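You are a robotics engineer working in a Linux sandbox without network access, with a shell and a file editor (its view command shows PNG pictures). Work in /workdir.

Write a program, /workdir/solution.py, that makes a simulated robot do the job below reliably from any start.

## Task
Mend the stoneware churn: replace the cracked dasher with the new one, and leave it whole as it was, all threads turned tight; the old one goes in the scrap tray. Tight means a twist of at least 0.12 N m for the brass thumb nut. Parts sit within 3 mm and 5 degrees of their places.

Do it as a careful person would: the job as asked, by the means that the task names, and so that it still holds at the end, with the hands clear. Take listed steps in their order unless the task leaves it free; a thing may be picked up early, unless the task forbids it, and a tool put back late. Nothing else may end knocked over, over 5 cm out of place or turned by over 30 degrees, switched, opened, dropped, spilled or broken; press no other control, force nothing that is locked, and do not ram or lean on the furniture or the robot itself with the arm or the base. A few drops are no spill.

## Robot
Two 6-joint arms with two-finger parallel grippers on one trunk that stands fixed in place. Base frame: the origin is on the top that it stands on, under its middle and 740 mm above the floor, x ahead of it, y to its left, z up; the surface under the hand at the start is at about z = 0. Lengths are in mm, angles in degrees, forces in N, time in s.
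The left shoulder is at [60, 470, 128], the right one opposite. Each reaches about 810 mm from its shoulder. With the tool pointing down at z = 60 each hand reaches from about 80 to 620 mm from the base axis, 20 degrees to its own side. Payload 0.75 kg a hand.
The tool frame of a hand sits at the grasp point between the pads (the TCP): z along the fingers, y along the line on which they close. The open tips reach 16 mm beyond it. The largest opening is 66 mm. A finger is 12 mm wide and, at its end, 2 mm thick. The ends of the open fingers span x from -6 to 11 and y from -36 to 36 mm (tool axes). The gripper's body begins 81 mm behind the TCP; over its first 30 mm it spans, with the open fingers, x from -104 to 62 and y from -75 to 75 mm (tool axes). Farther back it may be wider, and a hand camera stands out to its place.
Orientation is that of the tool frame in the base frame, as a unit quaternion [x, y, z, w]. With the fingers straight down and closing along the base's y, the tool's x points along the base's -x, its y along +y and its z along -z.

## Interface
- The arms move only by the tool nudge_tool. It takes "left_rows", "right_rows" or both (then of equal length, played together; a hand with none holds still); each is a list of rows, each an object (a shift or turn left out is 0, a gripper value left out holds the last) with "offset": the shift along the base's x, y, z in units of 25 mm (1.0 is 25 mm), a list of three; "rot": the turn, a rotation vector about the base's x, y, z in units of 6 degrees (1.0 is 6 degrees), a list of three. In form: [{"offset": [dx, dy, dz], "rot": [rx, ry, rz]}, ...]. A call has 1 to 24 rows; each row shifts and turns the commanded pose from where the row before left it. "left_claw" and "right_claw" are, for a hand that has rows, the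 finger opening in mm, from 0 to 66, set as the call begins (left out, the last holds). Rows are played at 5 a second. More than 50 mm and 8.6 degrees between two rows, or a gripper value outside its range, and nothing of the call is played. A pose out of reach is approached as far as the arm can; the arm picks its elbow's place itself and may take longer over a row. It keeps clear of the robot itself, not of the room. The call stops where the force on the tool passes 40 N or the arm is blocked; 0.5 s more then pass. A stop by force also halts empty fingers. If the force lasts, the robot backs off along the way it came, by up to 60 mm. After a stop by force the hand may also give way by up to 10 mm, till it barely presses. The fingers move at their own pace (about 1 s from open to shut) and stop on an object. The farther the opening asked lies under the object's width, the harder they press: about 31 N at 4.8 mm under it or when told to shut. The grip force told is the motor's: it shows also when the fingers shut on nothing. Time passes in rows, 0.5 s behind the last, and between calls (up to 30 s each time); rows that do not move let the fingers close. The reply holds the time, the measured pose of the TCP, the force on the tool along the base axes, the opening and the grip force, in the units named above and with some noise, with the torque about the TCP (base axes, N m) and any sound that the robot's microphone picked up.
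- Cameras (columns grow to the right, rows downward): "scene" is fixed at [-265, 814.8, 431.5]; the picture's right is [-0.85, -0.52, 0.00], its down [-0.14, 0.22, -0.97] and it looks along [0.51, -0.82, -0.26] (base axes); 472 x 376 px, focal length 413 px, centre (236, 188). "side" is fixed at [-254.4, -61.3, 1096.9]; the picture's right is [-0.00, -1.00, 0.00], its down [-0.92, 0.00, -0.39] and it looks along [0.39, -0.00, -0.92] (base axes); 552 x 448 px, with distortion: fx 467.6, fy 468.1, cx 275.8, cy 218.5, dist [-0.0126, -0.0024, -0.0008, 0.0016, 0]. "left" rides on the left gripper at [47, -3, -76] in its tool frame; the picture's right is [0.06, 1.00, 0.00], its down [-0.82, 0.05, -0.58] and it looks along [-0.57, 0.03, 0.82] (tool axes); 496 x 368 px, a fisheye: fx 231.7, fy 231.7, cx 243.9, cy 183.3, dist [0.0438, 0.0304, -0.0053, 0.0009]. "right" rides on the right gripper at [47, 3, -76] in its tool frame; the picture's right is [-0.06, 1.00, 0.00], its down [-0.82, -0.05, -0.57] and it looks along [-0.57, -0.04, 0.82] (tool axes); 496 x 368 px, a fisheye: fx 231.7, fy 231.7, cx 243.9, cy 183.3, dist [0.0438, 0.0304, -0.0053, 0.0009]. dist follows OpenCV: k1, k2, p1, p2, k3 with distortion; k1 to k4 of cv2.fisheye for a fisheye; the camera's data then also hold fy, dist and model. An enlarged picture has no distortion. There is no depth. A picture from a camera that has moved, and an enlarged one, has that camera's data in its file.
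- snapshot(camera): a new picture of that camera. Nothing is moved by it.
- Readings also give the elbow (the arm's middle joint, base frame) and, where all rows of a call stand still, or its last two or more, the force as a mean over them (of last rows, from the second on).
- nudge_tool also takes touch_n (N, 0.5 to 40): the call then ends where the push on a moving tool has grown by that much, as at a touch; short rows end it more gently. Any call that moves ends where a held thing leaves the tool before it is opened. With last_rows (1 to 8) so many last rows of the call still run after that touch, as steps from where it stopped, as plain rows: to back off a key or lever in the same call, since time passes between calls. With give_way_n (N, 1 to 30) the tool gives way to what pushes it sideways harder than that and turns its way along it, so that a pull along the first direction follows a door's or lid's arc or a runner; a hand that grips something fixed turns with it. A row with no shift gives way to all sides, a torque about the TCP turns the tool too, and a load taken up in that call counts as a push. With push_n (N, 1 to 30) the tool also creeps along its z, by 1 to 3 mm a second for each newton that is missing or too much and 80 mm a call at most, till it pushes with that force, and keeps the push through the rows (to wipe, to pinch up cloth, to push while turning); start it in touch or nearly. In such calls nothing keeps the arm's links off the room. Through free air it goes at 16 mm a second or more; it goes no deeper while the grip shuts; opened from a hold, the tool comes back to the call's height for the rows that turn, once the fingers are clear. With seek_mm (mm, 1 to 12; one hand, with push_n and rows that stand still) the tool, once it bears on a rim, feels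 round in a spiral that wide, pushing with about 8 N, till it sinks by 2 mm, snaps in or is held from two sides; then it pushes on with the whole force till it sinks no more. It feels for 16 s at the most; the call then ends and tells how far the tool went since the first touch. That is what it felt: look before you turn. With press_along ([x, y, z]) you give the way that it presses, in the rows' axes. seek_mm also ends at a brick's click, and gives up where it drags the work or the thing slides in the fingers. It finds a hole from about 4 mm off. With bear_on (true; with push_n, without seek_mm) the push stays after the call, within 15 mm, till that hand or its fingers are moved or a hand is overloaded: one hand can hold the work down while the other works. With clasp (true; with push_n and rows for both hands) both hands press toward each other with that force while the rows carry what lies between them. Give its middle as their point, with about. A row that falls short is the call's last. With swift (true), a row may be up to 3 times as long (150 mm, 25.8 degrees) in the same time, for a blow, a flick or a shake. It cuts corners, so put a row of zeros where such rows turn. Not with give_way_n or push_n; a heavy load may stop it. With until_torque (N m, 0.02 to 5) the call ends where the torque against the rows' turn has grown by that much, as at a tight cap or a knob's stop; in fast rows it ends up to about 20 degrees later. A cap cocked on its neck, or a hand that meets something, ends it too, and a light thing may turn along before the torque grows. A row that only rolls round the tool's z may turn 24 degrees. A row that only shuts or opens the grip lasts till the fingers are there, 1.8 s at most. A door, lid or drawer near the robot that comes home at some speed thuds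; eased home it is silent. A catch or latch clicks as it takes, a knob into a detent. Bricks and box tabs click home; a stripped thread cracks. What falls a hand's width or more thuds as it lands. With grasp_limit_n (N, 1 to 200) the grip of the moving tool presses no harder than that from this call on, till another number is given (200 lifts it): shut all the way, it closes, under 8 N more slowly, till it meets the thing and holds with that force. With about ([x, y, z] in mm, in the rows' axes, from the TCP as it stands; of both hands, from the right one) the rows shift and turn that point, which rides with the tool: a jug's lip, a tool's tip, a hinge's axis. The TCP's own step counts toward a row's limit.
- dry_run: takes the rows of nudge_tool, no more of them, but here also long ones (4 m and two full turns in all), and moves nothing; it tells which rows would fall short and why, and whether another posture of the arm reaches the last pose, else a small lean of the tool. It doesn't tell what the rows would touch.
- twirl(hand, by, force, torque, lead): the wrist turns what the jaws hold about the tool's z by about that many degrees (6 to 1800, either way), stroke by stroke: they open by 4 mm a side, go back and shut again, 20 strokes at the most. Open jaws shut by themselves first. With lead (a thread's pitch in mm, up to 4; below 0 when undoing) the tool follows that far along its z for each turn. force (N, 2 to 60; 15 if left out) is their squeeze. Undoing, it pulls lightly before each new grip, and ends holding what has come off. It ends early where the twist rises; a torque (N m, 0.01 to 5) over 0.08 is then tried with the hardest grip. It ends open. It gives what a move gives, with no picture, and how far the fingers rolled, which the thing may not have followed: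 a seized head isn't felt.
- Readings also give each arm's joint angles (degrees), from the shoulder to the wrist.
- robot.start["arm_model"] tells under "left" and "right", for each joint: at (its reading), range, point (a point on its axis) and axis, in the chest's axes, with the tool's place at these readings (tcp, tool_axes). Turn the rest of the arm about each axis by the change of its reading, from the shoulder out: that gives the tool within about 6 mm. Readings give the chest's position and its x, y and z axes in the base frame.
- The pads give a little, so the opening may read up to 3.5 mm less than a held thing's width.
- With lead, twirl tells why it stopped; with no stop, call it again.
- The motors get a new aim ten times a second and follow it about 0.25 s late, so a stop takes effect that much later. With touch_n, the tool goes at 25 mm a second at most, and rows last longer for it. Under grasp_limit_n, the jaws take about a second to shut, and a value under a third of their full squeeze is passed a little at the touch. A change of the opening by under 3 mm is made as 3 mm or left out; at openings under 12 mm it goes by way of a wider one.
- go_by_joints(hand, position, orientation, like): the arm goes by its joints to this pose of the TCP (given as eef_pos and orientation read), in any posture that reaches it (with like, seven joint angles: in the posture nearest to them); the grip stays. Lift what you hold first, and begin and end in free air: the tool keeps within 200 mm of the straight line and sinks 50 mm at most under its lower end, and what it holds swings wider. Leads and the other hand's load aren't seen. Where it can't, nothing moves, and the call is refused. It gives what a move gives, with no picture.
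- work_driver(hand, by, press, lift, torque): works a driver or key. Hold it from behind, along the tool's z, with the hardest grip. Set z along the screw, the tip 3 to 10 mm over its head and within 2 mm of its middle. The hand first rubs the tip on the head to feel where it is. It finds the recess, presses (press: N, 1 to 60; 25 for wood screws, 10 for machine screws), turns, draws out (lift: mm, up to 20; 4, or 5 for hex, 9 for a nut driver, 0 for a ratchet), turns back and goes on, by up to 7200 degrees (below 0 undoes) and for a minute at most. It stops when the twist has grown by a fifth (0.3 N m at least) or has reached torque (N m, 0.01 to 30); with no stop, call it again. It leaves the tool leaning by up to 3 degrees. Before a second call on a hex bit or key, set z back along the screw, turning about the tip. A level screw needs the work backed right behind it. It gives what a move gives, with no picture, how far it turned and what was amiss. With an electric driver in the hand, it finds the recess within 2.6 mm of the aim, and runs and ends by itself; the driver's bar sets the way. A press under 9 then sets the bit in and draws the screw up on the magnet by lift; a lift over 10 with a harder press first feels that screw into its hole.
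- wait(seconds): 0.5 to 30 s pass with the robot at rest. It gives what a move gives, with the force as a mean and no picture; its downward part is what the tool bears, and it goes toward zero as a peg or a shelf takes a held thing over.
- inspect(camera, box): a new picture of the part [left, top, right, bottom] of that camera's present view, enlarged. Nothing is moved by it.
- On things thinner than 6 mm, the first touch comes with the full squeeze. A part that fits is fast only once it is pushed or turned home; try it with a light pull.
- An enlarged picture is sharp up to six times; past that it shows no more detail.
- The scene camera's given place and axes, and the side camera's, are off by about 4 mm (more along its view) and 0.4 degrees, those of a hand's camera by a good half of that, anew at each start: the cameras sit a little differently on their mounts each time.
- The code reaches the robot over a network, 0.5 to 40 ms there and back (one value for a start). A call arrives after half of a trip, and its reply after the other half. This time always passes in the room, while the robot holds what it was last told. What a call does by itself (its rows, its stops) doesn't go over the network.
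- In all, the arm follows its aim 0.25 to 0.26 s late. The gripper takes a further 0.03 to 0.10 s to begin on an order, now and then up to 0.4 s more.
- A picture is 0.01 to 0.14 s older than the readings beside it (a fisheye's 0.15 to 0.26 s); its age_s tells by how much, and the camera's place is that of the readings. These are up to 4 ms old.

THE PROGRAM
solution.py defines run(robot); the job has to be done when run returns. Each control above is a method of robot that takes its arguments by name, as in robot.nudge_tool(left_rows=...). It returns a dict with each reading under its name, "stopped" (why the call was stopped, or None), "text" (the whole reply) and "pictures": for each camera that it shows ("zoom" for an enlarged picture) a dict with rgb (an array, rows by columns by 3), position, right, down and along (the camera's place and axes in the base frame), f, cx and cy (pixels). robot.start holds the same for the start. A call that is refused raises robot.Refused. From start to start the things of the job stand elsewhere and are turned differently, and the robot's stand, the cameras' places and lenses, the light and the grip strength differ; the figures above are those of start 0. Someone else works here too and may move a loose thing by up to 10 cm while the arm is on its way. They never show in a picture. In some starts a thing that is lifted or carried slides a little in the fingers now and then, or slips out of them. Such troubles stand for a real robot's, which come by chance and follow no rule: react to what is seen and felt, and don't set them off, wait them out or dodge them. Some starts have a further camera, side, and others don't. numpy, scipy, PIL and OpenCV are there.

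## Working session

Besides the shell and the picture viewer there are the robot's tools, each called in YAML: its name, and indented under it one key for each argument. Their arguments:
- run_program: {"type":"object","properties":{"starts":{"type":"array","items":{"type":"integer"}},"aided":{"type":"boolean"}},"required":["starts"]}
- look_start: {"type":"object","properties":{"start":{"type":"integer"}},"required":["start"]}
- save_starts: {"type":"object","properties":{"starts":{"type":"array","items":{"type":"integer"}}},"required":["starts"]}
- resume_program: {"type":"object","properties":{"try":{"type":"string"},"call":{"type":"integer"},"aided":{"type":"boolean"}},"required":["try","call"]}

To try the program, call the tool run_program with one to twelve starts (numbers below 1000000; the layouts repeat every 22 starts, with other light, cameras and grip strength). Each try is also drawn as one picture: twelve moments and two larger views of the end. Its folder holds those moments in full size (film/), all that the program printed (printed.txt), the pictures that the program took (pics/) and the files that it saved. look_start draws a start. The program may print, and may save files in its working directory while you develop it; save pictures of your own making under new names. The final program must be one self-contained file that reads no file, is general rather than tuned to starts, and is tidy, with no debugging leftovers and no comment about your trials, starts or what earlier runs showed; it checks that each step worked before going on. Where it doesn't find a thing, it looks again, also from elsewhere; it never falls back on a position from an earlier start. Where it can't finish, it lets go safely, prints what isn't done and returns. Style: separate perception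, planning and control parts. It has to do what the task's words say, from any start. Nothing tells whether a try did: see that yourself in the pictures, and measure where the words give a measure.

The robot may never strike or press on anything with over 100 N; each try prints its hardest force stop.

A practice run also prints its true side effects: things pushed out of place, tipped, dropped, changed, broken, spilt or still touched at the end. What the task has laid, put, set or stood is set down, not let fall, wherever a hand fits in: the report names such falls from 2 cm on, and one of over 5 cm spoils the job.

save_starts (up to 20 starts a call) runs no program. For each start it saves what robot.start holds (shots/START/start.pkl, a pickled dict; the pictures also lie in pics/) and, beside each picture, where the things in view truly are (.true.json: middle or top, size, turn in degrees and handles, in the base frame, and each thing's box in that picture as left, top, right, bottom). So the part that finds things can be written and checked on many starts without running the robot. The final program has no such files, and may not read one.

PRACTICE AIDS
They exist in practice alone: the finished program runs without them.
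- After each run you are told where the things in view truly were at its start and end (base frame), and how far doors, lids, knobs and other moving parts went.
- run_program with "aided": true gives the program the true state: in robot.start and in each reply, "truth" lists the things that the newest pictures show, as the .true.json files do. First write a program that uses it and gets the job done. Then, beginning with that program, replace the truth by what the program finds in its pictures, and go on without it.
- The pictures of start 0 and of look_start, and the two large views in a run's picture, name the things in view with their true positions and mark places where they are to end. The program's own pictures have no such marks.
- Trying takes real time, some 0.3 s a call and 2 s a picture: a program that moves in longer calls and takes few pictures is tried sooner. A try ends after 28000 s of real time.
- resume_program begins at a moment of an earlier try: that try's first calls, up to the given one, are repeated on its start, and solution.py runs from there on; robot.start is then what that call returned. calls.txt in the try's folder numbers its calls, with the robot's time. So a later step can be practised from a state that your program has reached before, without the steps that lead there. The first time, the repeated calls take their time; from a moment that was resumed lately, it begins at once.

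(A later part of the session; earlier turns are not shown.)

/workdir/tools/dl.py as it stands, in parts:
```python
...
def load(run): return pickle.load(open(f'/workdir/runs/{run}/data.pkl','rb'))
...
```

```bash
cd /workdir; ls; ls dev tools runs; wc -l dev/*.py; cat dev/vis.py
```

```text
dev
pics
runs
shots
solution.py
start0
tools
view
dev:
__pycache__
ba.py
e2.py
err1.py
geo1.py
geo2.pkl
geo2.py
geo3.py
geo4.py
kin.pkl
kin.py
lib0.py
vis.py

runs:
003_start0
004_start0
005_start0
006_start0
006_start15
006_start9
007_start9
008_start9

tools:
__pycache__
dl.py
m.py
mont.py
summ.py
   45 dev/ba.py
    6 dev/e2.py
   14 dev/err1.py
   28 dev/geo1.py
   24 dev/geo2.py
   21 dev/geo3.py
   20 dev/geo4.py
   47 dev/kin.py
   82 dev/lib0.py
  245 dev/vis.py
  532 total
import numpy as np, cv2
from scipy.spatial.transform import Rotation
np.set_printoptions(precision=2,suppress=True,linewidth=200)

def frame(p=(0, 0, 0), R=np.eye(3)):
    T = np.eye(4)
    T[:3, :3], T[:3, 3] = R, p
    return T

def turn(rotvec):
    return Rotation.from_rotvec(np.asarray(rotvec, float), degrees=True).as_matrix()

def upright(x, y, z=0.0, yaw=0.0):
    return frame((x, y, z), turn((0, 0, yaw)))

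def inv(T):
    return frame(-T[:3, :3].T @ T[:3, 3], T[:3, :3].T)

def apply(T, P):
    return np.asarray(P, float) @ T[:3, :3].T + T[:3, 3]

def exp6(d):
    return frame(d[:3], turn(d[3:]))

def log6(T):
    return np.r_[T[:3, 3], Rotation.from_matrix(T[:3, :3]).as_rotvec(degrees=True)]

def unit(v):
    v = np.asarray(v, float)
    return v / (np.linalg.norm(v, axis=-1, keepdims=True) + 1e-12)

class View:
    def __init__(self, pic):
        self.rgb = np.asarray(pic["rgb"])
        self.h, self.w = self.rgb.shape[:2]
        axes = np.array([pic["right"], pic["down"], pic["along"]], float).T
        self.T = frame(pic["position"], Rotation.from_matrix(axes).as_matrix())
        self.f = np.array([pic["f"], pic.get("fy", pic["f"])], float)
        self.c = np.array([pic["cx"], pic["cy"]], float) - 0.5
        self.model, self.dist = pic.get("model"), pic.get("dist")
        self.smooth = cv2.GaussianBlur(self.rgb.astype(np.float32), (0, 0), 0.7)

    def pixels(self, P):
        if self.model == "fisheye":
            r = np.hypot(P[..., 0], P[..., 1]) + 1e-9
            t = np.minimum(np.arctan2(r, P[..., 2]), 1.6)
            k, t2 = self.dist, t * t
            t = t * (1 + t2 * (k[0] + t2 * (k[1] + t2 * (k[2] + t2 * k[3]))))
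            return P[..., :2] * (t / r)[..., None] * self.f + self.c
        n = P[..., :2] / np.maximum(P[..., 2:], 1e-3)
        if self.model == "radial":
            r2 = np.minimum((n * n).sum(-1, keepdims=True), 2.0)
            n = n * (1 + r2 * (self.dist[0] + r2 * self.dist[1]))
        return n * self.f + self.c

    def inside(self, uv, margin=0):
        return ((uv[..., 0] >= margin) & (uv[..., 0] <= self.w - 1 - margin)
                & (uv[..., 1] >= margin) & (uv[..., 1] <= self.h - 1 - margin))

    def sample(self, uv):
        uv = uv.astype(np.float32)
        return cv2.remap(self.smooth, uv[..., 0], uv[..., 1], cv2.INTER_LINEAR, borderMode=cv2.BORDER_REPLICATE)

class Shape:
    """edges: rows of point, tangent, normal 1, normal 2, width 1, width 2, weight"""
    def __init__(self):
        self.edges = np.zeros((0, 15))
        self.tubes = np.zeros((0, 8))
        self.solids = []

    def _edge(self, P, t, n1, n2, w1, w2, weight):
        cols = [np.broadcast_to(a, P.shape) for a in (P, t, n1, n2)] + [np.broadcast_to([w1, w2, weight], P.shape)]
        self.edges = np.vstack([self.edges, np.hstack(cols)])

    def lathe(self, profile, at=(0, 0), n=48, nt=4, weights=None, solid=True):
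        """profile runs from bottom, outwards, up and inwards"""
        pr = np.array(profile, float)
        a = (np.arange(n) + 0.5) * 2 * np.pi / n
        out = np.c_[np.cos(a), np.sin(a), np.zeros(n)]
        tan, up, mid = np.c_[-out[:, 1], out[:, 0], np.zeros(n)], np.array([0, 0, 1.0]), np.r_[at, 0.0]
        seg = np.diff(pr, axis=0)
        length = np.linalg.norm(seg, axis=1)
        normals = [(s[1] * out - s[0] * up) / l for s, l in zip(seg, length)]
        for i in range(1, len(pr) - 1):
            w = 1 if weights is None else weights[i - 1]
            if w:
                self._edge(mid + pr[i, 0] * out + pr[i, 1] * up, tan, normals[i - 1], normals[i], length[i - 1], length[i], w)
        for (r0, z0), (r1, z1) in zip(pr, pr[1:]):
            if z1 - z0 > 1e-6:
                if abs(r1 - r0) < 1e-6 and nt:
                    self.tubes = np.vstack([self.tubes] + [[*at, r0, z0 + (z1 - z0) * (k + 0.5) / nt, s, 1, 0, 0] for k in range(nt) for s in (-1, 1)])
                if solid:
                    b = np.arange(24) * np.pi / 12
                    N = unit(np.c_[np.cos(b) * (z1 - z0), np.sin(b) * (z1 - z0), np.full(24, r0 - r1)])
                    on = mid + np.c_[np.cos(b) * r0, np.sin(b) * r0, np.full(24, z0)] * [0.99, 0.99, 1]
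                    self.solids.append(np.vstack([np.c_[N, (N * on).sum(1)], [0, 0, 1, z1], [0, 0, -1, -z0]]))
        return self

    def prism(self, polygon, z0, z1, n=6, nv=2, top=1, bottom=1, side=1, sides=None):
        """polygon counter-clockwise"""
        V = np.c_[np.array(polygon, float), np.zeros(len(polygon))]
        E = np.roll(V, -1, 0) - V
        L = np.linalg.norm(E, axis=1)
        N, up = np.c_[E[:, 1], -E[:, 0], np.zeros(len(V))] / L[:, None], np.array([0, 0, 1.0])
        for i in range(len(V)):
            m = n if np.isscalar(n) else n[i]
            k = ((np.arange(m) + 0.5) / max(m, 1))[:, None]
            for z, s, w in ((z1, 1, top), (z0, -1, bottom)):
                if w and m:
                    self._edge(V[i] + k * E[i] + z * up, E[i] / L[i], N[i], s * up, z1 - z0, L[i - 1], w)
            mv = nv if np.isscalar(nv) else nv[i]
            if side and mv:
                k = ((np.arange(mv) + 0.5) / mv)[:, None]
                self._edge(V[i] + (z0 + k * (z1 - z0)) * up, up, N[i - 1], N[i], L[i - 1], L[i], side)
        self.solids.append(np.vstack([np.c_[N, (N * V).sum(1)], [0, 0, 1, z1], [0, 0, -1, -z0]]))
        return self

    def add(self, other, T=np.eye(4)):
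        e = other.edges.copy()
        e[:, :3] = apply(T, e[:, :3])
        for k in (3, 6, 9):
            e[:, k:k + 3] = e[:, k:k + 3] @ T[:3, :3].T
        self.edges = np.vstack([self.edges, e])
        t = other.tubes.copy()
        if len(t):
            q = apply(T, t[:, [0, 1, 3]])
            t[:, [0, 1, 3]] = q
        self.tubes = np.vstack([self.tubes, t])
        self.solids += [moved(s, T) for s in other.solids]
        return self

    def outline(self, eye, focal):
        """all edge samples as seen from eye: point, tangent, weight (0 = not usable), is silhouette"""
        e = self.edges
        ray = eye - e[:, :3]
        dist = np.linalg.norm(ray, axis=1)
        c1, c2 = (ray * e[:, 6:9]).sum(1) / dist, (ray * e[:, 9:12]).sum(1) / dist
        rim = c1 * c2 < 0
        crease = np.minimum(c1 * e[:, 12], c2 * e[:, 13]) * focal / dist > 3
        P, t, w = e[:, :3], e[:, 3:6], e[:, 14] * (rim + 0.5 * crease)
        u = self.tubes
        d = eye[:2] - u[:, :2]
        D = np.maximum(np.linalg.norm(d, axis=1), 1e-6)
        a = np.arctan2(d[:, 1], d[:, 0]) + u[:, 4] * np.arccos(np.clip(u[:, 2] / D, 0, 1))
        Q = np.c_[u[:, :2] + u[:, 2:3] * np.c_[np.cos(a), np.sin(a)], u[:, 3]]
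        return (np.vstack([P, Q]), np.vstack([t, np.tile([0, 0, 1.0], (len(u), 1))]),
                np.r_[w, u[:, 5] * (D > 1.3 * u[:, 2])], np.r_[rim, np.ones(len(u), bool)])

def moved(solid, T):
    N = solid[:, :3] @ T[:3, :3].T
    return np.c_[N, solid[:, 3] + N @ T[:3, 3]]

def hidden(P, eye, solids, grow=0.0):
    out = np.zeros(len(P), bool)
    for s in solids:
        gap = s[:, 3] + grow - P @ s[:, :3].T
        rate = (eye - P) @ s[:, :3].T
        t = gap / np.where(np.abs(rate) < 1e-9, 1e-9, rate)
        enter = np.where(rate < -1e-9, t, 0).max(1)
        leave = np.where(rate >= -1e-9, t, 1).min(1)
        out |= np.maximum(enter, 0) < np.minimum(leave, 1)
    return out

def visible(view, shape, T, blockers=(), all_=False):
    """T: shape in camera frame; blockers: solids in camera frame"""
    eye = inv(T)[:3, 3]
    P, t, w, rim = shape.outline(eye, view.f[0])
    Pc = apply(T, P)
    uv = view.pixels(Pc)
    ok = (w > 0) & view.inside(uv, 3) & (Pc[:, 2] > 5)
    i = np.flatnonzero(ok)
    ok[i] = ~(hidden(P[i], eye, shape.solids, -0.15) | hidden(Pc[i], np.zeros(3), blockers))
    d = view.pixels(apply(T, P + 0.5 * t)) - uv
    n = unit(np.c_[-d[:, 1], d[:, 0]])
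    if all_: return P, uv, n, w, ok
    return P[ok], uv[ok], n[ok], w[ok]

def find_edges(view, uv, n, reach):
    s = np.arange(-reach - 1, reach + 1.01, 0.5)
    t = np.c_[n[:, 1], -n[:, 0]]
    line = uv[:, None] + s[None, :, None] * n[:, None]
    prof = sum(view.sample(line + k * t[:, None]) for k in (-1.5, 0, 1.5)) / 3
    g = np.linalg.norm(prof[:, 2:] - prof[:, :-2], axis=2)
    s = s[1:-1]
    peak = (g[:, 1:-1] >= g[:, :-2]) & (g[:, 1:-1] > g[:, 2:])
    score = peak * np.sqrt(g[:, 1:-1]) * np.exp(-0.5 * (s[1:-1] / (0.7 * reach)) ** 2)
    k = score.argmax(1) + 1
    i = np.arange(len(uv))
    a, b, c = g[i, k - 1], g[i, k], g[i, k + 1]
    off = s[k] + 0.25 * (a - c) / np.minimum(a - 2 * b + c, -1e-6)
    strength = b * (score.max(1) > 0)
    return np.where(strength > 0, off, 0), strength

def fit(view, shape, T0, sigma, blockers=(), reaches=(10, 7, 5, 3, 2, 2), prior=None):
    T = T0.copy()
    prior = T0 if prior is None else prior
    info0 = np.diag(1 / np.asarray(sigma, float) ** 2)
    for reach in reaches:
        P, uv, n, w = visible(view, shape, T, blockers)
        if len(P) < 8:
            return T, 0.0, info0
        off, strength = find_edges(view, uv, n, reach)
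        goal = uv + off[:, None] * n
        w0 = w * np.clip((strength - 3) / 12, 0, 1)
        for it in range(4):
            r = ((view.pixels(apply(T, P)) - goal) * n).sum(1)
            J = np.stack([((view.pixels(apply(T @ exp6(0.01 * e), P)) - goal) * n).sum(1) - r for e in np.eye(6)], 1) / 0.01
            c = max(0.5, reach / 3 / (1 + it / 2))
            k = w0 / (1 + (r / c) ** 2) ** 1.5 / 1.0
            H = (J.T * k) @ J + info0
            T = T @ exp6(-np.linalg.solve(H, (J.T * k) @ r + info0 @ log6(inv(prior) @ T)))
    good = (np.abs(r) < 1.0) & (strength > 5)
    return T, (w * good).sum() / w.sum(), H

def draw(view, items, sc=2, blockers=()):
    im = cv2.resize(view.rgb, None, fx=sc, fy=sc, interpolation=cv2.INTER_CUBIC)
    for shape, T in items:
        P, uv, n, w = visible(view, shape, T, blockers)
        if not len(P): continue
        off, st = find_edges(view, uv, n, 2)
        for q, o, s in zip(uv, off, st):
            cv2.circle(im, tuple(np.round(((q + .5) * sc - .5) * 8).astype(int)), 10, (0, 0, 255) if abs(o) < 1 and s > 5 else (255, 0, 255), -1, cv2.LINE_AA, 3)
    return im

def rect(x0, x1, y0, y1):
    return [(x0, y0), (x1, y0), (x1, y1), (x0, y1)]

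def _wedge(self, near, far, counts, weight=1):
    """convex solid between two quadrilaterals; counts: samples on the 4 near edges and the 4 long edges"""
    A, B = np.array(near, float), np.array(far, float)
    mid = np.vstack([A, B]).mean(0)
    def plane(p, q, r):
        n = unit(np.cross(q - p, r - p))
        n *= np.sign(n @ (p - mid))
        return np.r_[n, n @ p]
    sides = [plane(A[i], A[(i + 1) % 4], B[i]) for i in range(4)]
    cap = plane(*A[:3])
    for i in range(4):
        for p, q, a, b, m in ((A[i], A[(i + 1) % 4], cap, sides[i], counts[i]), (A[i], B[i], sides[i - 1], sides[i], counts[4 + i])):
            if m:
                k = ((np.arange(m) + 0.5) / m)[:, None]
                self._edge(p + k * (q - p), unit(q - p), a[:3], b[:3], 0, 0, weight)
    self.solids.append(np.array(sides + [cap, plane(*B[:3])]))
    return self
Shape.wedge = _wedge
```

```bash
cd /workdir; cat dev/lib0.py; cat dev/kin.py; cat solution.py
```

```text
import numpy as np, cv2, pickle, time
from scipy.spatial.transform import Rotation as Rot
np.set_printoptions(precision=2,suppress=True,linewidth=200)
def down(yaw,tilt=0):
    """tool x axis at heading yaw (deg)"""
    c,s=np.cos(np.radians(yaw)),np.sin(np.radians(yaw))
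    R=np.array([[c,s,0],[s,-c,0],[0,0,-1.0]])
    return R@Rot.from_euler('y',tilt,degrees=True).as_matrix()
class A:
    def __init__(s,robot,h):
        s.r=robot;s.h=h;s.last=robot.start;s.log=[]
        s.cp,s.cR=s.pose()
    def pose(s):
        return np.array(s.last[s.h+'_eef_pos'],float),Rot.from_quat(s.last[s.h+'_orientation']).as_matrix()
    def rows(s,dp,dr,step=30,rs=7,n=None):
        n=n or max(1,int(np.ceil(max(np.linalg.norm(dp)/step,np.linalg.norm(dr)/rs))))
        return [{'offset':list(map(float,dp/n/25)),'rot':list(map(float,dr/n/6))} for _ in range(n)]
    def nudge(s,dp,dr=(0,0,0),claw=None,n=None,still=0,step=30,**kw):
        dp=np.array(dp,float);dr=np.array(dr,float)
        rows=s.rows(dp,dr,step=step,n=n)+[{}]*still
        while rows:
            k=dict(kw);k[s.h+'_rows']=rows[:24];rows=rows[24:]
            if claw is not None:k[s.h+'_claw']=claw
            t=time.time()
            s.last=s.r.nudge_tool(**k)
            s.dt=time.time()-t
        s.cp=s.cp+dp;s.cR=Rot.from_rotvec(dr,degrees=True).as_matrix()@s.cR
        return s.last
    def cmd(s,p,R,**kw):
        return s.nudge(np.array(p)-s.cp,Rot.from_matrix(R@s.cR.T).as_rotvec(degrees=True),**kw)
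    def show(s,tag=''):
        p,R=s.pose();L=s.last;h=s.h
        print(tag,'t',L['t'],'p',p,'p-c',p-s.cp,'r-c',Rot.from_matrix(R@s.cR.T).as_rotvec(degrees=True),'F',L[h+'_force'],'T',L[h+'_wrist_torque'],'op',L[h+'_opening'],L[h+'_grip_force'],'q',L[h+'_joint angles'],L['stopped'],list(L.get('pictures',{})),'%.1fs'%getattr(s,'dt',0))

FD=np.array([0.0438,0.0304,-0.0053,0.0009])
def fish_px(n):
    n=np.atleast_2d(n);r=np.hypot(n[:,0],n[:,1])+1e-12;t=np.arctan(r)
    td=t*(1+FD[0]*t**2+FD[1]*t**4+FD[2]*t**6+FD[3]*t**8)
    return n*(td/r)[:,None]
def cam_of(a):
    p,R=a.pose();sg=1 if a.h=='left' else -1
    Rc=np.array([[0.06*sg,1,0],[-0.82,0.05*sg,-0.575],[-0.57,0.035*sg,0.82]]).T
    return p+R@np.array([47,-3*sg,-76.]),R@Rc
def zoom_at(a,P,rad,tag=''):
    pc,Rc=cam_of(a);q=Rc.T@(np.array(P)-pc);n=q[:2]/q[2];w=rad/q[2]*np.linalg.norm(q)/q[2]
    s=a.r.start['pictures'][a.h]
    uv=fish_px(np.array([n+[-w,0],n+[w,0]]))*s['f']+[s['cx'],s['cy']]
    v=uv[:,1].mean()
    box=[max(0,uv[0,0]),max(0,v-8),min(496,uv[1,0]),min(368,max(16,v+8))]
    r=a.r.inspect(camera=a.h,box=[float(b) for b in box])
    a.log.append(dict(tag=tag,pic=r['pictures']['zoom'],read={k:v for k,v in a.last.items() if k not in('pictures',)},cmd=(a.cp.copy(),a.cR.copy())))
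    return r['pictures']['zoom']
def truth(robot,name):
    for t in robot.start['truth']:
        if t['name']==name:return t

class J(A):
    def __init__(s,robot,h):
        super().__init__(robot,h)
        from kin import Kin,JI
        s.K=Kin(robot.start,h);s.JI=JI;s.out=open('log.txt','w');s.rec=[]
    def jac(s,q):
        T,Ax,P=s.K.fk(q)
        return T,np.vstack([np.cross(Ax,T[:3,3]-P).T*np.pi/180,Ax.T])
    def ik(s,p,R):
        q=np.array(s.last[s.h+'_joint angles'])[s.JI]
        for i in range(12):
            T,Jm=s.jac(q)
            q=q+np.linalg.solve(Jm,np.r_[p-T[:3,3],Rot.from_matrix(R@T[:3,:3].T).as_rotvec(degrees=True)])
        return q
    def js(s,tag):
        p,R=s.pose();q=s.ik(p,R);qc=s.ik(s.cp,s.cR);T,Jm=s.jac(q);L=s.last
        tau=Jm[:3].T@np.array(L[s.h+'_force'])*180/np.pi/1000+Jm[3:].T@np.array(L[s.h+'_wrist_torque'])
        print('%-8s'%tag,'%5.1f'%L['t'],'p',p,'q',q,'c-q',qc-q,'tau',tau,L['stopped'] or '',file=s.out,flush=True)
        s.rec.append((tag,L['t'],p,q,qc,tau))
    def jrows(s,qs,**kw):
        rows=[]
        for q in qs:
            T=s.K.fk(q)[0];p,R=T[:3,3],T[:3,:3]
            rows.append({'offset':list((p-s.cp)/25),'rot':list(Rot.from_matrix(R@s.cR.T).as_rotvec(degrees=True)/6)})
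            s.cp,s.cR=p,R
        s.last=s.r.nudge_tool(**{s.h+'_rows':rows},**kw)
from ba import *
from scipy.optimize import least_squares
JI=[0,1,3,4,5,6]
class Kin:
    def __init__(s,start,h):
        m=start['arm_model'][h];c=np.array(start['chest position'])
        s.q0=np.array(m['at'])[JI];s.pt=np.array(m['point'])[JI]+c;s.ax=unit(np.array(m['axis'])[JI])
        s.tool=frame(np.array(m['tcp'])+c,Rotation.from_matrix(np.array(m['tool_axes']).T).as_matrix())
    def fk(s,q):
        T=np.eye(4);A=[];P=[]
        for a,p,d in zip(s.ax,s.pt,np.asarray(q)-s.q0):
            A.append(T[:3,:3]@a);P.append(apply(T,p))
            R=turn(a*d);T=T@frame(p-R@p,R)
        return T@s.tool,np.array(A),np.array(P)
    def torque(s,q):
        T,A,P=s.fk(q)
        masses=[(0.8,(P[1]+P[2])/2,1),(0.7,(P[2]+P[4])/2,2),(0.9,P[4]+0.35*(T[:3,3]-P[4]),4)]
        return np.array([sum(A[j]@np.cross(c-P[j],[0,0,-9.81*m]) for m,c,k in masses if k>=j) for j in range(6)])/1000
def nominal_cam(hand):
    sg=1 if hand=='left' else -1
    Rc=Rotation.from_matrix(np.array([[0.06*sg,1,0],[-0.82,0.05*sg,-0.575],[-0.57,0.035*sg,0.82]]).T).as_matrix()
    return frame((47,-3*sg,-76),Rc)
if __name__=='__main__':
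  G,obs=pickle.load(open('geo2.pkl','rb'));out={}
  for run in ('006_start0','006_start9','006_start15'):
    d=load(run);h=d['hand'];K=Kin(d['start'],h);O=[o for o in obs if o['run']==run and o['q']>.8]
    rows=[];Xs=[];fe=[]
    for o in O:
        l=d['log'][o['i']];rd=l['read'];v=View(l['pic'])
        Tt=frame(rd[h+'_eef_pos'],Rotation.from_quat(rd[h+'_orientation']).as_matrix());q=np.array(rd[h+'_joint angles'])[JI]
        Xs.append(log6(inv(Tt)@v.T));fe.append(log6(inv(Tt)@K.fk(q)[0]))
        rows.append((q,v.T,o,K.torque(q),K.fk(q)[0]))
    X=exp6(np.median(Xs,0));print(run,'X',log6(X),np.std(Xs,0),'fk err',np.mean(fe,0),np.std(fe,0))
    def res(x):
        r=[]
        for q,Tc,o,tau,F in rows:
            dq=x[:6]+np.array([0,x[12],x[13],0,x[14],0])*tau
            E=K.fk(q+dq)[0]@inv(F)
            cam=E@Tc@inv(X)@exp6(x[6:12])@X
            W=o['W']@upright(x[15],x[16],0,x[17])@upright(0,0,130)
            r+=list(log6(inv(W)@cam@o['T']@upright(0,0,130))*[5,5,5,15,15,10])
        return np.r_[r,x[:6]/3,x[6:9]/3,x[9:12]/.25,x[12:15]/1,x[15:]/.3]
    s=least_squares(res,np.zeros(18),loss='soft_l1');x=s.x;sd=np.sqrt(np.diag(np.linalg.inv(s.jac.T@s.jac)))
    print(' dq',x[:6],sd[:6],'\n cam',x[6:12],sd[6:12],'\n comp',x[12:15],sd[12:15],'W',x[15:])
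    r=s.fun[:-18].reshape(-1,6)/[5,5,5,15,15,10];print(' rms',r.std(0),'tau',rows[0][3])
    out[run]=exp6(x[6:12])@X
  pickle.dump(out,open('kin.pkl','wb'))
import sys; sys.path.insert(0,'/workdir/dev')
from lib0 import *
def run(robot):
    ch=truth(robot,'stoneware churn');c=np.array(ch['centre'][:2])
    h='left' if c[1]>0 else 'right'
    a=J(robot,h);sh=np.array([60,470 if h=='left' else -470])
    y0=np.degrees(np.arctan2(*(sh-c)[::-1]))
    u=np.r_[(c-sh)/np.linalg.norm(c-sh),0];B=np.array([u,np.cross([0,0,1],u),[0,0,1]])
    def js(tag):
        p,R=a.pose();L=a.last
        print('%-6s'%tag,'c',B@(a.cp-[*c,0]),'p',B@(p-[*c,0]),np.array(L[h+'_joint angles'])[a.JI],'F',np.round(B@L[h+'_force']),file=a.out)
    a.cmd([*c,250],down(y0));js('go')
    q0=a.ik(a.cp,a.cR)
    d=np.array([.6,2.0,-1.4,1,1,1.])
    a.jrows([q0+d*f*(-1)**(i//2) for i,f in enumerate(np.linspace(1,0,24))]);js('dith')
    q=q0.copy()
    for j,st in((4,.1),(3,.1),(0,.05)):
        for sg in (1,-1):
            for i in range(9):
                q=q.copy();q[j]+=sg*st;a.jrows([q]);js(f'j{j} {sg}')
    for i in range(16):
        a.nudge([0,0,-2.5]);js('down')
    print(robot.dry_run(**{h+'_rows':[{'offset':[0,0,1]},{'offset':[0,0,2]},{'offset':[0,0,2]},{'offset':[0,0,2]}]}),file=a.out)
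    a.out.close()
```

```bash
cd /workdir; cat dev/ba.py; cat dev/geo3.py; cat dev/geo4.py; cat tools/m.py tools/dl.py
```

```text
import sys;sys.path[:0]=['/workdir/tools','/workdir/dev']
from dl import *
from vis import *
def fingers_rough(hand,op):
    """rough blockers in camera frame"""
    sg=1 if hand=='left' else -1
    Rc=Rotation.from_matrix(np.array([[0.06*sg,1,0],[-0.82,0.05*sg,-0.575],[-0.57,0.035*sg,0.82]]).T).as_matrix()
    Tc=inv(frame((47,-3*sg,-76),Rc))
    out=[]
    from scipy.spatial import ConvexHull
    for s in (-1,1):
        V=[(x,s*(op/2+y),21) for x in(-11,15) for y in(-4,8)]+[(x,s*(op/2+y),-50) for x in(-25,28) for y in(-4,40)]
        e=ConvexHull(np.array(V,float)).equations
        out.append(moved(np.c_[e[:,:3],-e[:,3]],Tc))
    return out
def bundle(obs,model,G,free,reaches=(4,3,2,2),sig=None,verbose=True):
    """obs: list of dict(view,T,block[,key])"""
    G=dict(G)
    for reach in reaches:
        Hs=np.eye(len(free))*1e-1;gs=np.zeros(len(free));keep=[];allr=[]
        cache={}
        for o in obs:
            key=o.get('key')
            if key not in cache:
                mk=(lambda g:model(g,key)) if key is not None else model
                cache[key]=(mk(G),[mk({**G,k:G[k]+0.02}) for k in free])
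            m,ms=cache[key]
            v=o['view'];sg=o.get('sigma',[20,20,20,5,5,5])
            o['T'],o['q'],_=fit(v,m,o['T'],sg,o['block'],(reach,reach),prior=o.get('prior'))
            T=o['T'];eye=inv(T)[:3,3]
            P,uv,n,w,ok=visible(v,m,T,o['block'],True)
            P,uv,n,w=P[ok],uv[ok],n[ok],w[ok]
            off,st=find_edges(v,uv,n,reach);r=-off
            k=w*np.clip((st-3)/12,0,1)/(1+(r/max(.5,reach/4))**2)**1.5
            J=np.stack([((v.pixels(apply(T@exp6(.01*e),P))-uv)*n).sum(1) for e in np.eye(6)],1)/.01
            K=np.stack([((v.pixels(apply(T,mm.outline(eye,v.f[0])[0][ok]))-uv)*n).sum(1) for mm in ms],1)/.02
            A=(J.T*k)@J+np.diag(1/np.array(sg,float)**2);B=(J.T*k)@K
            Hs+=(K.T*k)@K-B.T@np.linalg.solve(A,B);gs+=(K.T*k)@r-B.T@np.linalg.solve(A,(J.T*k)@r)
            allr+=list(r[st>8])
        d=-np.linalg.solve(Hs,gs)
        for k,x in zip(free,d):G[k]+=x
        if verbose:print(reach,'med',np.median(np.abs(allr)).round(3),'q',np.mean([o['q'] for o in obs]).round(3),'step',np.abs(d).max().round(2))
    sd=np.sqrt(np.diag(np.linalg.inv(Hs)))
    if verbose:print(' '.join(f'{k}={G[k]:.2f}({s:.2f})' for k,s in zip(free,sd)))
    return G
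from kin import *
F=dict(xa=-4,xb=5,zt=16,zt2=16,th=2,y0=0,xa2=-12,xb2=14,th2=18,y1=0)
def fmodel(g,op):
    s=Shape()
    for sg in(-1,1):
        y=op/2+g['y0'];y1=op/2+g['y1']
        near=[(g['xa'],sg*y,g['zt2']),(g['xb'],sg*y,g['zt']),(g['xb'],sg*(y+g['th']),g['zt']),(g['xa'],sg*(y+g['th']),g['zt2'])]
        far=[(g['xa2'],sg*y1,-20),(g['xb2'],sg*y1,-20),(g['xb2'],sg*(y1+g['th2']),-20),(g['xa2'],sg*(y1+g['th2']),-20)]
        s.wedge(near,far,[6,1,6,0,16,0,16,0])
    return s
if __name__=='__main__':
    X=pickle.load(open('kin.pkl','rb'));obs=[]
    for run in X:
        d=load(run)
        for l in d['log'][34:]:
            if l['tag'][:4]=='fing':
                op=float(l['tag'][4:]);T=inv(X[run])
                obs.append(dict(view=View(l['pic']),T=T,prior=T,sigma=[.1,.1,1,.02,.02,.2],block=[],key=op,run=run))
    F=bundle(obs,fmodel,F,[k for k in F],(14,10,8,6,4,3,3,2,2))
    for o in obs:print(o['run'],o['key'],round(o['q'],2),log6(inv(o['prior'])@o['T']))
    mont([draw(o['view'],[(fmodel(F,o['key']),o['T'])],2)[300:900] for o in (obs[0],obs[8],obs[10],obs[13])],'/workdir/view/a.png',2,0.9)
from geo3 import *
F=dict(xa=-1.8,xb=8.25,zt=16,zt2=16,th=1.55,y0=0,xa2=-13,xb2=14.3,th2=13,y1=3)
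X=pickle.load(open('kin.pkl','rb'));obs=[]
for run in X:
    d=load(run)
    for l in d['log'][34:]:
        if l['tag'][:4]=='fing':
            op=float(l['tag'][4:]);T=inv(X[run])
            obs.append(dict(view=View(l['pic']),T=T,prior=T,sigma=[.15,.15,10,.02,.02,.3],block=[],key=op,run=run))
F=bundle(obs,fmodel,F,[k for k in F if k!='zt'],(10,8,6,6,4,4,3,3,2,2,2))
for o in obs:print(o['run'],o['key'],round(o['q'],2),log6(inv(o['prior'])@o['T']))
res=[]
for i in range(40):
    s=pickle.load(open(f'/workdir/shots/{i}/start.pkl','rb'))
    for h in('left','right'):
        v=View(s['pictures'][h]);Tt=frame(s[h+'_eef_pos'],Rotation.from_quat(s[h+'_orientation']).as_matrix())
        X0=inv(Tt)@v.T
        T,q,_=fit(v,fmodel(F,66),inv(X0),[3,3,3,.25,.25,.25],(),(14,10,7,5,3,2,2))
        res.append(np.r_[log6(inv(T)@inv(X0)),q,X0[:3,3]])
res=np.array(res);print(res.mean(0),res.std(0),np.sort(res[:,6])[:20]);print(res[[0,18,31]])
import sys, cv2, numpy as np
# usage: m.py out cols scale files...
out,cols,sc=sys.argv[1],int(sys.argv[2]),float(sys.argv[3])
ims=[]
for f in sys.argv[4:]:
    im=cv2.imread(f)
    im=cv2.resize(im,None,fx=sc,fy=sc,interpolation=cv2.INTER_AREA if sc<1 else cv2.INTER_CUBIC)
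    cv2.putText(im,f.split('/')[-1][:-4],(4,16),0,0.5,(0,255,255),1)
    ims.append(im)
H=max(i.shape[0] for i in ims);W=max(i.shape[1] for i in ims)
ims=[cv2.copyMakeBorder(i,0,H-i.shape[0],0,W-i.shape[1],cv2.BORDER_CONSTANT) for i in ims]
while len(ims)%cols: ims.append(np.zeros_like(ims[0]))
cv2.imwrite(out,np.vstack([np.hstack(ims[r:r+cols]) for r in range(0,len(ims),cols)]))
import pickle,sys,cv2,numpy as np
def load(run): return pickle.load(open(f'/workdir/runs/{run}/data.pkl','rb'))
def mont(ims,out,cols=3,sc=1):
    ims=[cv2.resize(np.ascontiguousarray(i),None,fx=sc,fy=sc,interpolation=cv2.INTER_CUBIC if sc>1 else cv2.INTER_AREA) if sc!=1 else i for i in ims]
    H=max(i.shape[0] for i in ims);W=max(i.shape[1] for i in ims)
    ims=[cv2.copyMakeBorder(np.ascontiguousarray(i),0,H-i.shape[0],0,W-i.shape[1],cv2.BORDER_CONSTANT) for i in ims]
    while len(ims)%cols: ims.append(np.zeros_like(ims[0]))
    cv2.imwrite(out,np.vstack([np.hstack(ims[r:r+cols]) for r in range(0,len(ims),cols)])[:,:,::-1])
```

View /workdir/start0/pics/000_scene.png

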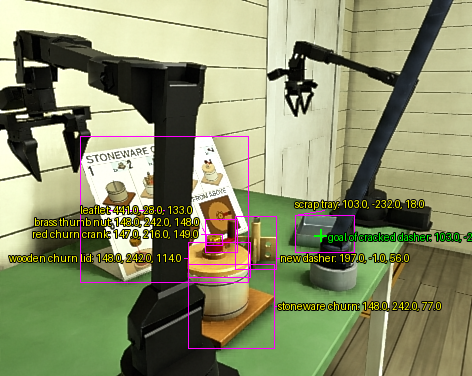

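View /workdir/start0/pics/000_side.png

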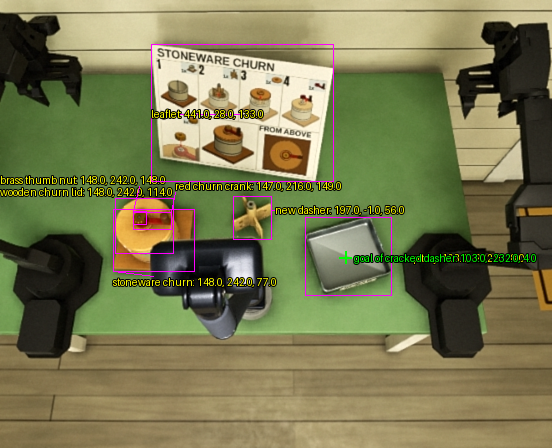

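```bash
cd /workdir; cat dev/geo2.py; cat shots/9/pics/*scene*.true.json | head -80; ls shots/9/pics; python -c "
import pickle
s=pickle.load(open('shots/9/start.pkl','rb'))
print(s.keys()); print(s['arm_model']['left']); print({k:v for k,v in s['pictures']['left'].items() if k!='rgb'})"
```

```text
from ba import *
from geo1 import G,model
G.update(lr=64,lr2=61.5,lz1=115.5,cr=63,ct=3,cy=0,cdx=0,kx=56)
obs=[]
for run in ('006_start0','006_start9','006_start15'):
    d=load(run);ch=[t for t in d['start']['truth'] if t['name']=='stoneware churn'][0]
    W=upright(*ch['centre'][:2],0,ch['yaw']);corr=np.eye(4)
    for i,l in enumerate(d['log'][:34]):
        v=View(l['pic']);b=fingers_rough(d['hand'],66)
        best=None
        T0=inv(v.T)@W@upright(0,0,120)
        m=Shape().add(model(G),upright(0,0,-120))
        for start in ([T0,inv(v.T)@corr@W@upright(0,0,120)]):
            T,q,_=fit(v,m,start,[15,15,15,4,4,4],b,(30,22,15,10,7,5,3,2) )
            if best is None or q>best[1]:best=(T,q)
        T=best[0]@upright(0,0,-120)
        corr=v.T@T@inv(W)
        obs.append(dict(view=v,T=T,block=b,q=best[1],run=run,i=i,W=W))
print(np.array([o['q'] for o in obs]))
free=[k for k in G if k not in('bx','nz','cr','kz0','kz1','bz')]
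G=bundle(obs,model,G,free,(5,5,4,3,3,2,2,2))
print(np.array([o['q'] for o in obs]))
pickle.dump((G,[{k:o[k] for k in('T','q','run','i','W')} for o in obs]),open('/workdir/dev/geo2.pkl','wb'))
mont([draw(o['view'],[(model(G),o['T'])],2,o['block']) for o in (obs[0],obs[34+30],obs[68+31],obs[68+28])],'/workdir/view/a.png',2,0.9)
{"time_s": 0.0, "things": [{"name": "stoneware churn", "centre": [215.0, 8.0, 77.0], "size": [180.0, 160.0, 153.0], "yaw": -101.0, "tilt": 0, "foot_top_z": [0.0, 153.0], "box": [63, 234, 183, 351]}, {"name": "new dasher", "centre": [37.0, -141.0, 56.0], "size": [100.0, 100.0, 111.0], "yaw": -98.0, "tilt": 0, "foot_top_z": [0.0, 111.0], "box": [232, 263, 283, 340]}, {"name": "wooden churn lid", "centre": [215.0, 8.0, 114.0], "size": [132.0, 132.0, 28.0], "yaw": -101.0, "tilt": 0, "foot_top_z": [100.0, 128.0], "box": [82, 243, 162, 277]}, {"name": "red churn crank", "centre": [210.0, -18.0, 149.0], "size": [81.0, 35.0, 42.0], "yaw": -101.0, "tilt": 3, "foot_top_z": [126.0, 172.0], "box": [112, 219, 160, 251]}, {"name": "brass thumb nut", "centre": [215.0, 8.0, 148.0], "size": [27.0, 27.0, 12.0], "yaw": -101.0, "tilt": 0, "foot_top_z": [142.0, 154.0], "box": [113, 232, 130, 243]}, {"name": "crock scrap", "top": [236.0, -295.0, 4.0], "size": [164.0, 144.0], "yaw": -88.0}, {"name": "leaflet", "centre": [508.0, -178.0, 133.0], "size": [420.0, 193.0, 265.0], "yaw": -85.0, "tilt": 0, "foot_top_z": [0.0, 265.0], "box": [25, 125, 215, 286]}, {"name": "scrap tray", "centre": [236.0, -295.0, 18.0], "size": [170.0, 150.0, 35.0], "yaw": -88.0, "tilt": 0, "foot_top_z": [0.0, 35.0], "box": [194, 235, 296, 288]}]}000_left.json
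000_left.png
000_left.true.json
000_right.json
000_right.png
000_right.true.json
000_scene.json
000_scene.png
000_scene.true.json
000_side.json
000_side.png
000_side.true.json
dict_keys(['stopped', 'text', 't', 'left_eef_pos', 'left_orientation', 'left_force', 'left_wrist_torque', 'left_opening', 'left_grip_force', 'left_joint angles', 'left_elbow', 'right_eef_pos', 'right_orientation', 'right_force', 'right_wrist_torque', 'right_opening', 'right_grip_force', 'right_joint angles', 'right_elbow', 'chest position', 'chest axes', 'pictures', 'arm_model'])
{'at': [61.87, 34.5, 0.0, 27.54, 0.0, 118.72, 61.76], 'range': [[-175.0, 175.0], [-104.0, 70.0], [0.0, 0.0], [2.0, 178.0], [-175.0, 175.0], [-105.0, 126.0], [-175.0, 175.0]], 'point': [[60.0, 470.0, -48.0], [60.0, 470.0, 0.0], [60.0, 470.0, 0.0], [163.2, 276.9, 213.6], [246.5, 121.1, 307.3], [288.2, 43.2, 354.2], [287.5, 44.4, 249.5]], 'axis': [[0.0, 0.0, -1.0], [0.8819, 0.4715, 0.0], [0.0, 0.0, 0.0], [0.8819, 0.4715, 0.0], [-0.4164, 0.7789, -0.469], [0.8819, 0.4715, 0.0], [0.0062, -0.0116, 0.9999]], 'slides': [False, False, False, False, False, False, False], 'tcp': [287.0, 45.5, 154.5], 'tool_axes': [[-1.0, 0.0012, 0.0054], [0.0012, 0.9999, 0.0116], [-0.0054, 0.0116, -0.9999]]}
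{'position': array([240.5,  41.8, 357.9]), 'right': array([-0.0579,  0.9982,  0.0126]), 'down': array([0.8204, 0.0403, 0.5705]), 'along': array([ 0.569 ,  0.0434, -0.8212]), 'f': 231.7, 'cx': 243.9, 'cy': 183.3, 'fy': 231.7, 'dist': array([ 0.0438,  0.0304, -0.0053,  0.0009]), 'model': 'fisheye', 'age_s': 0.199}
```

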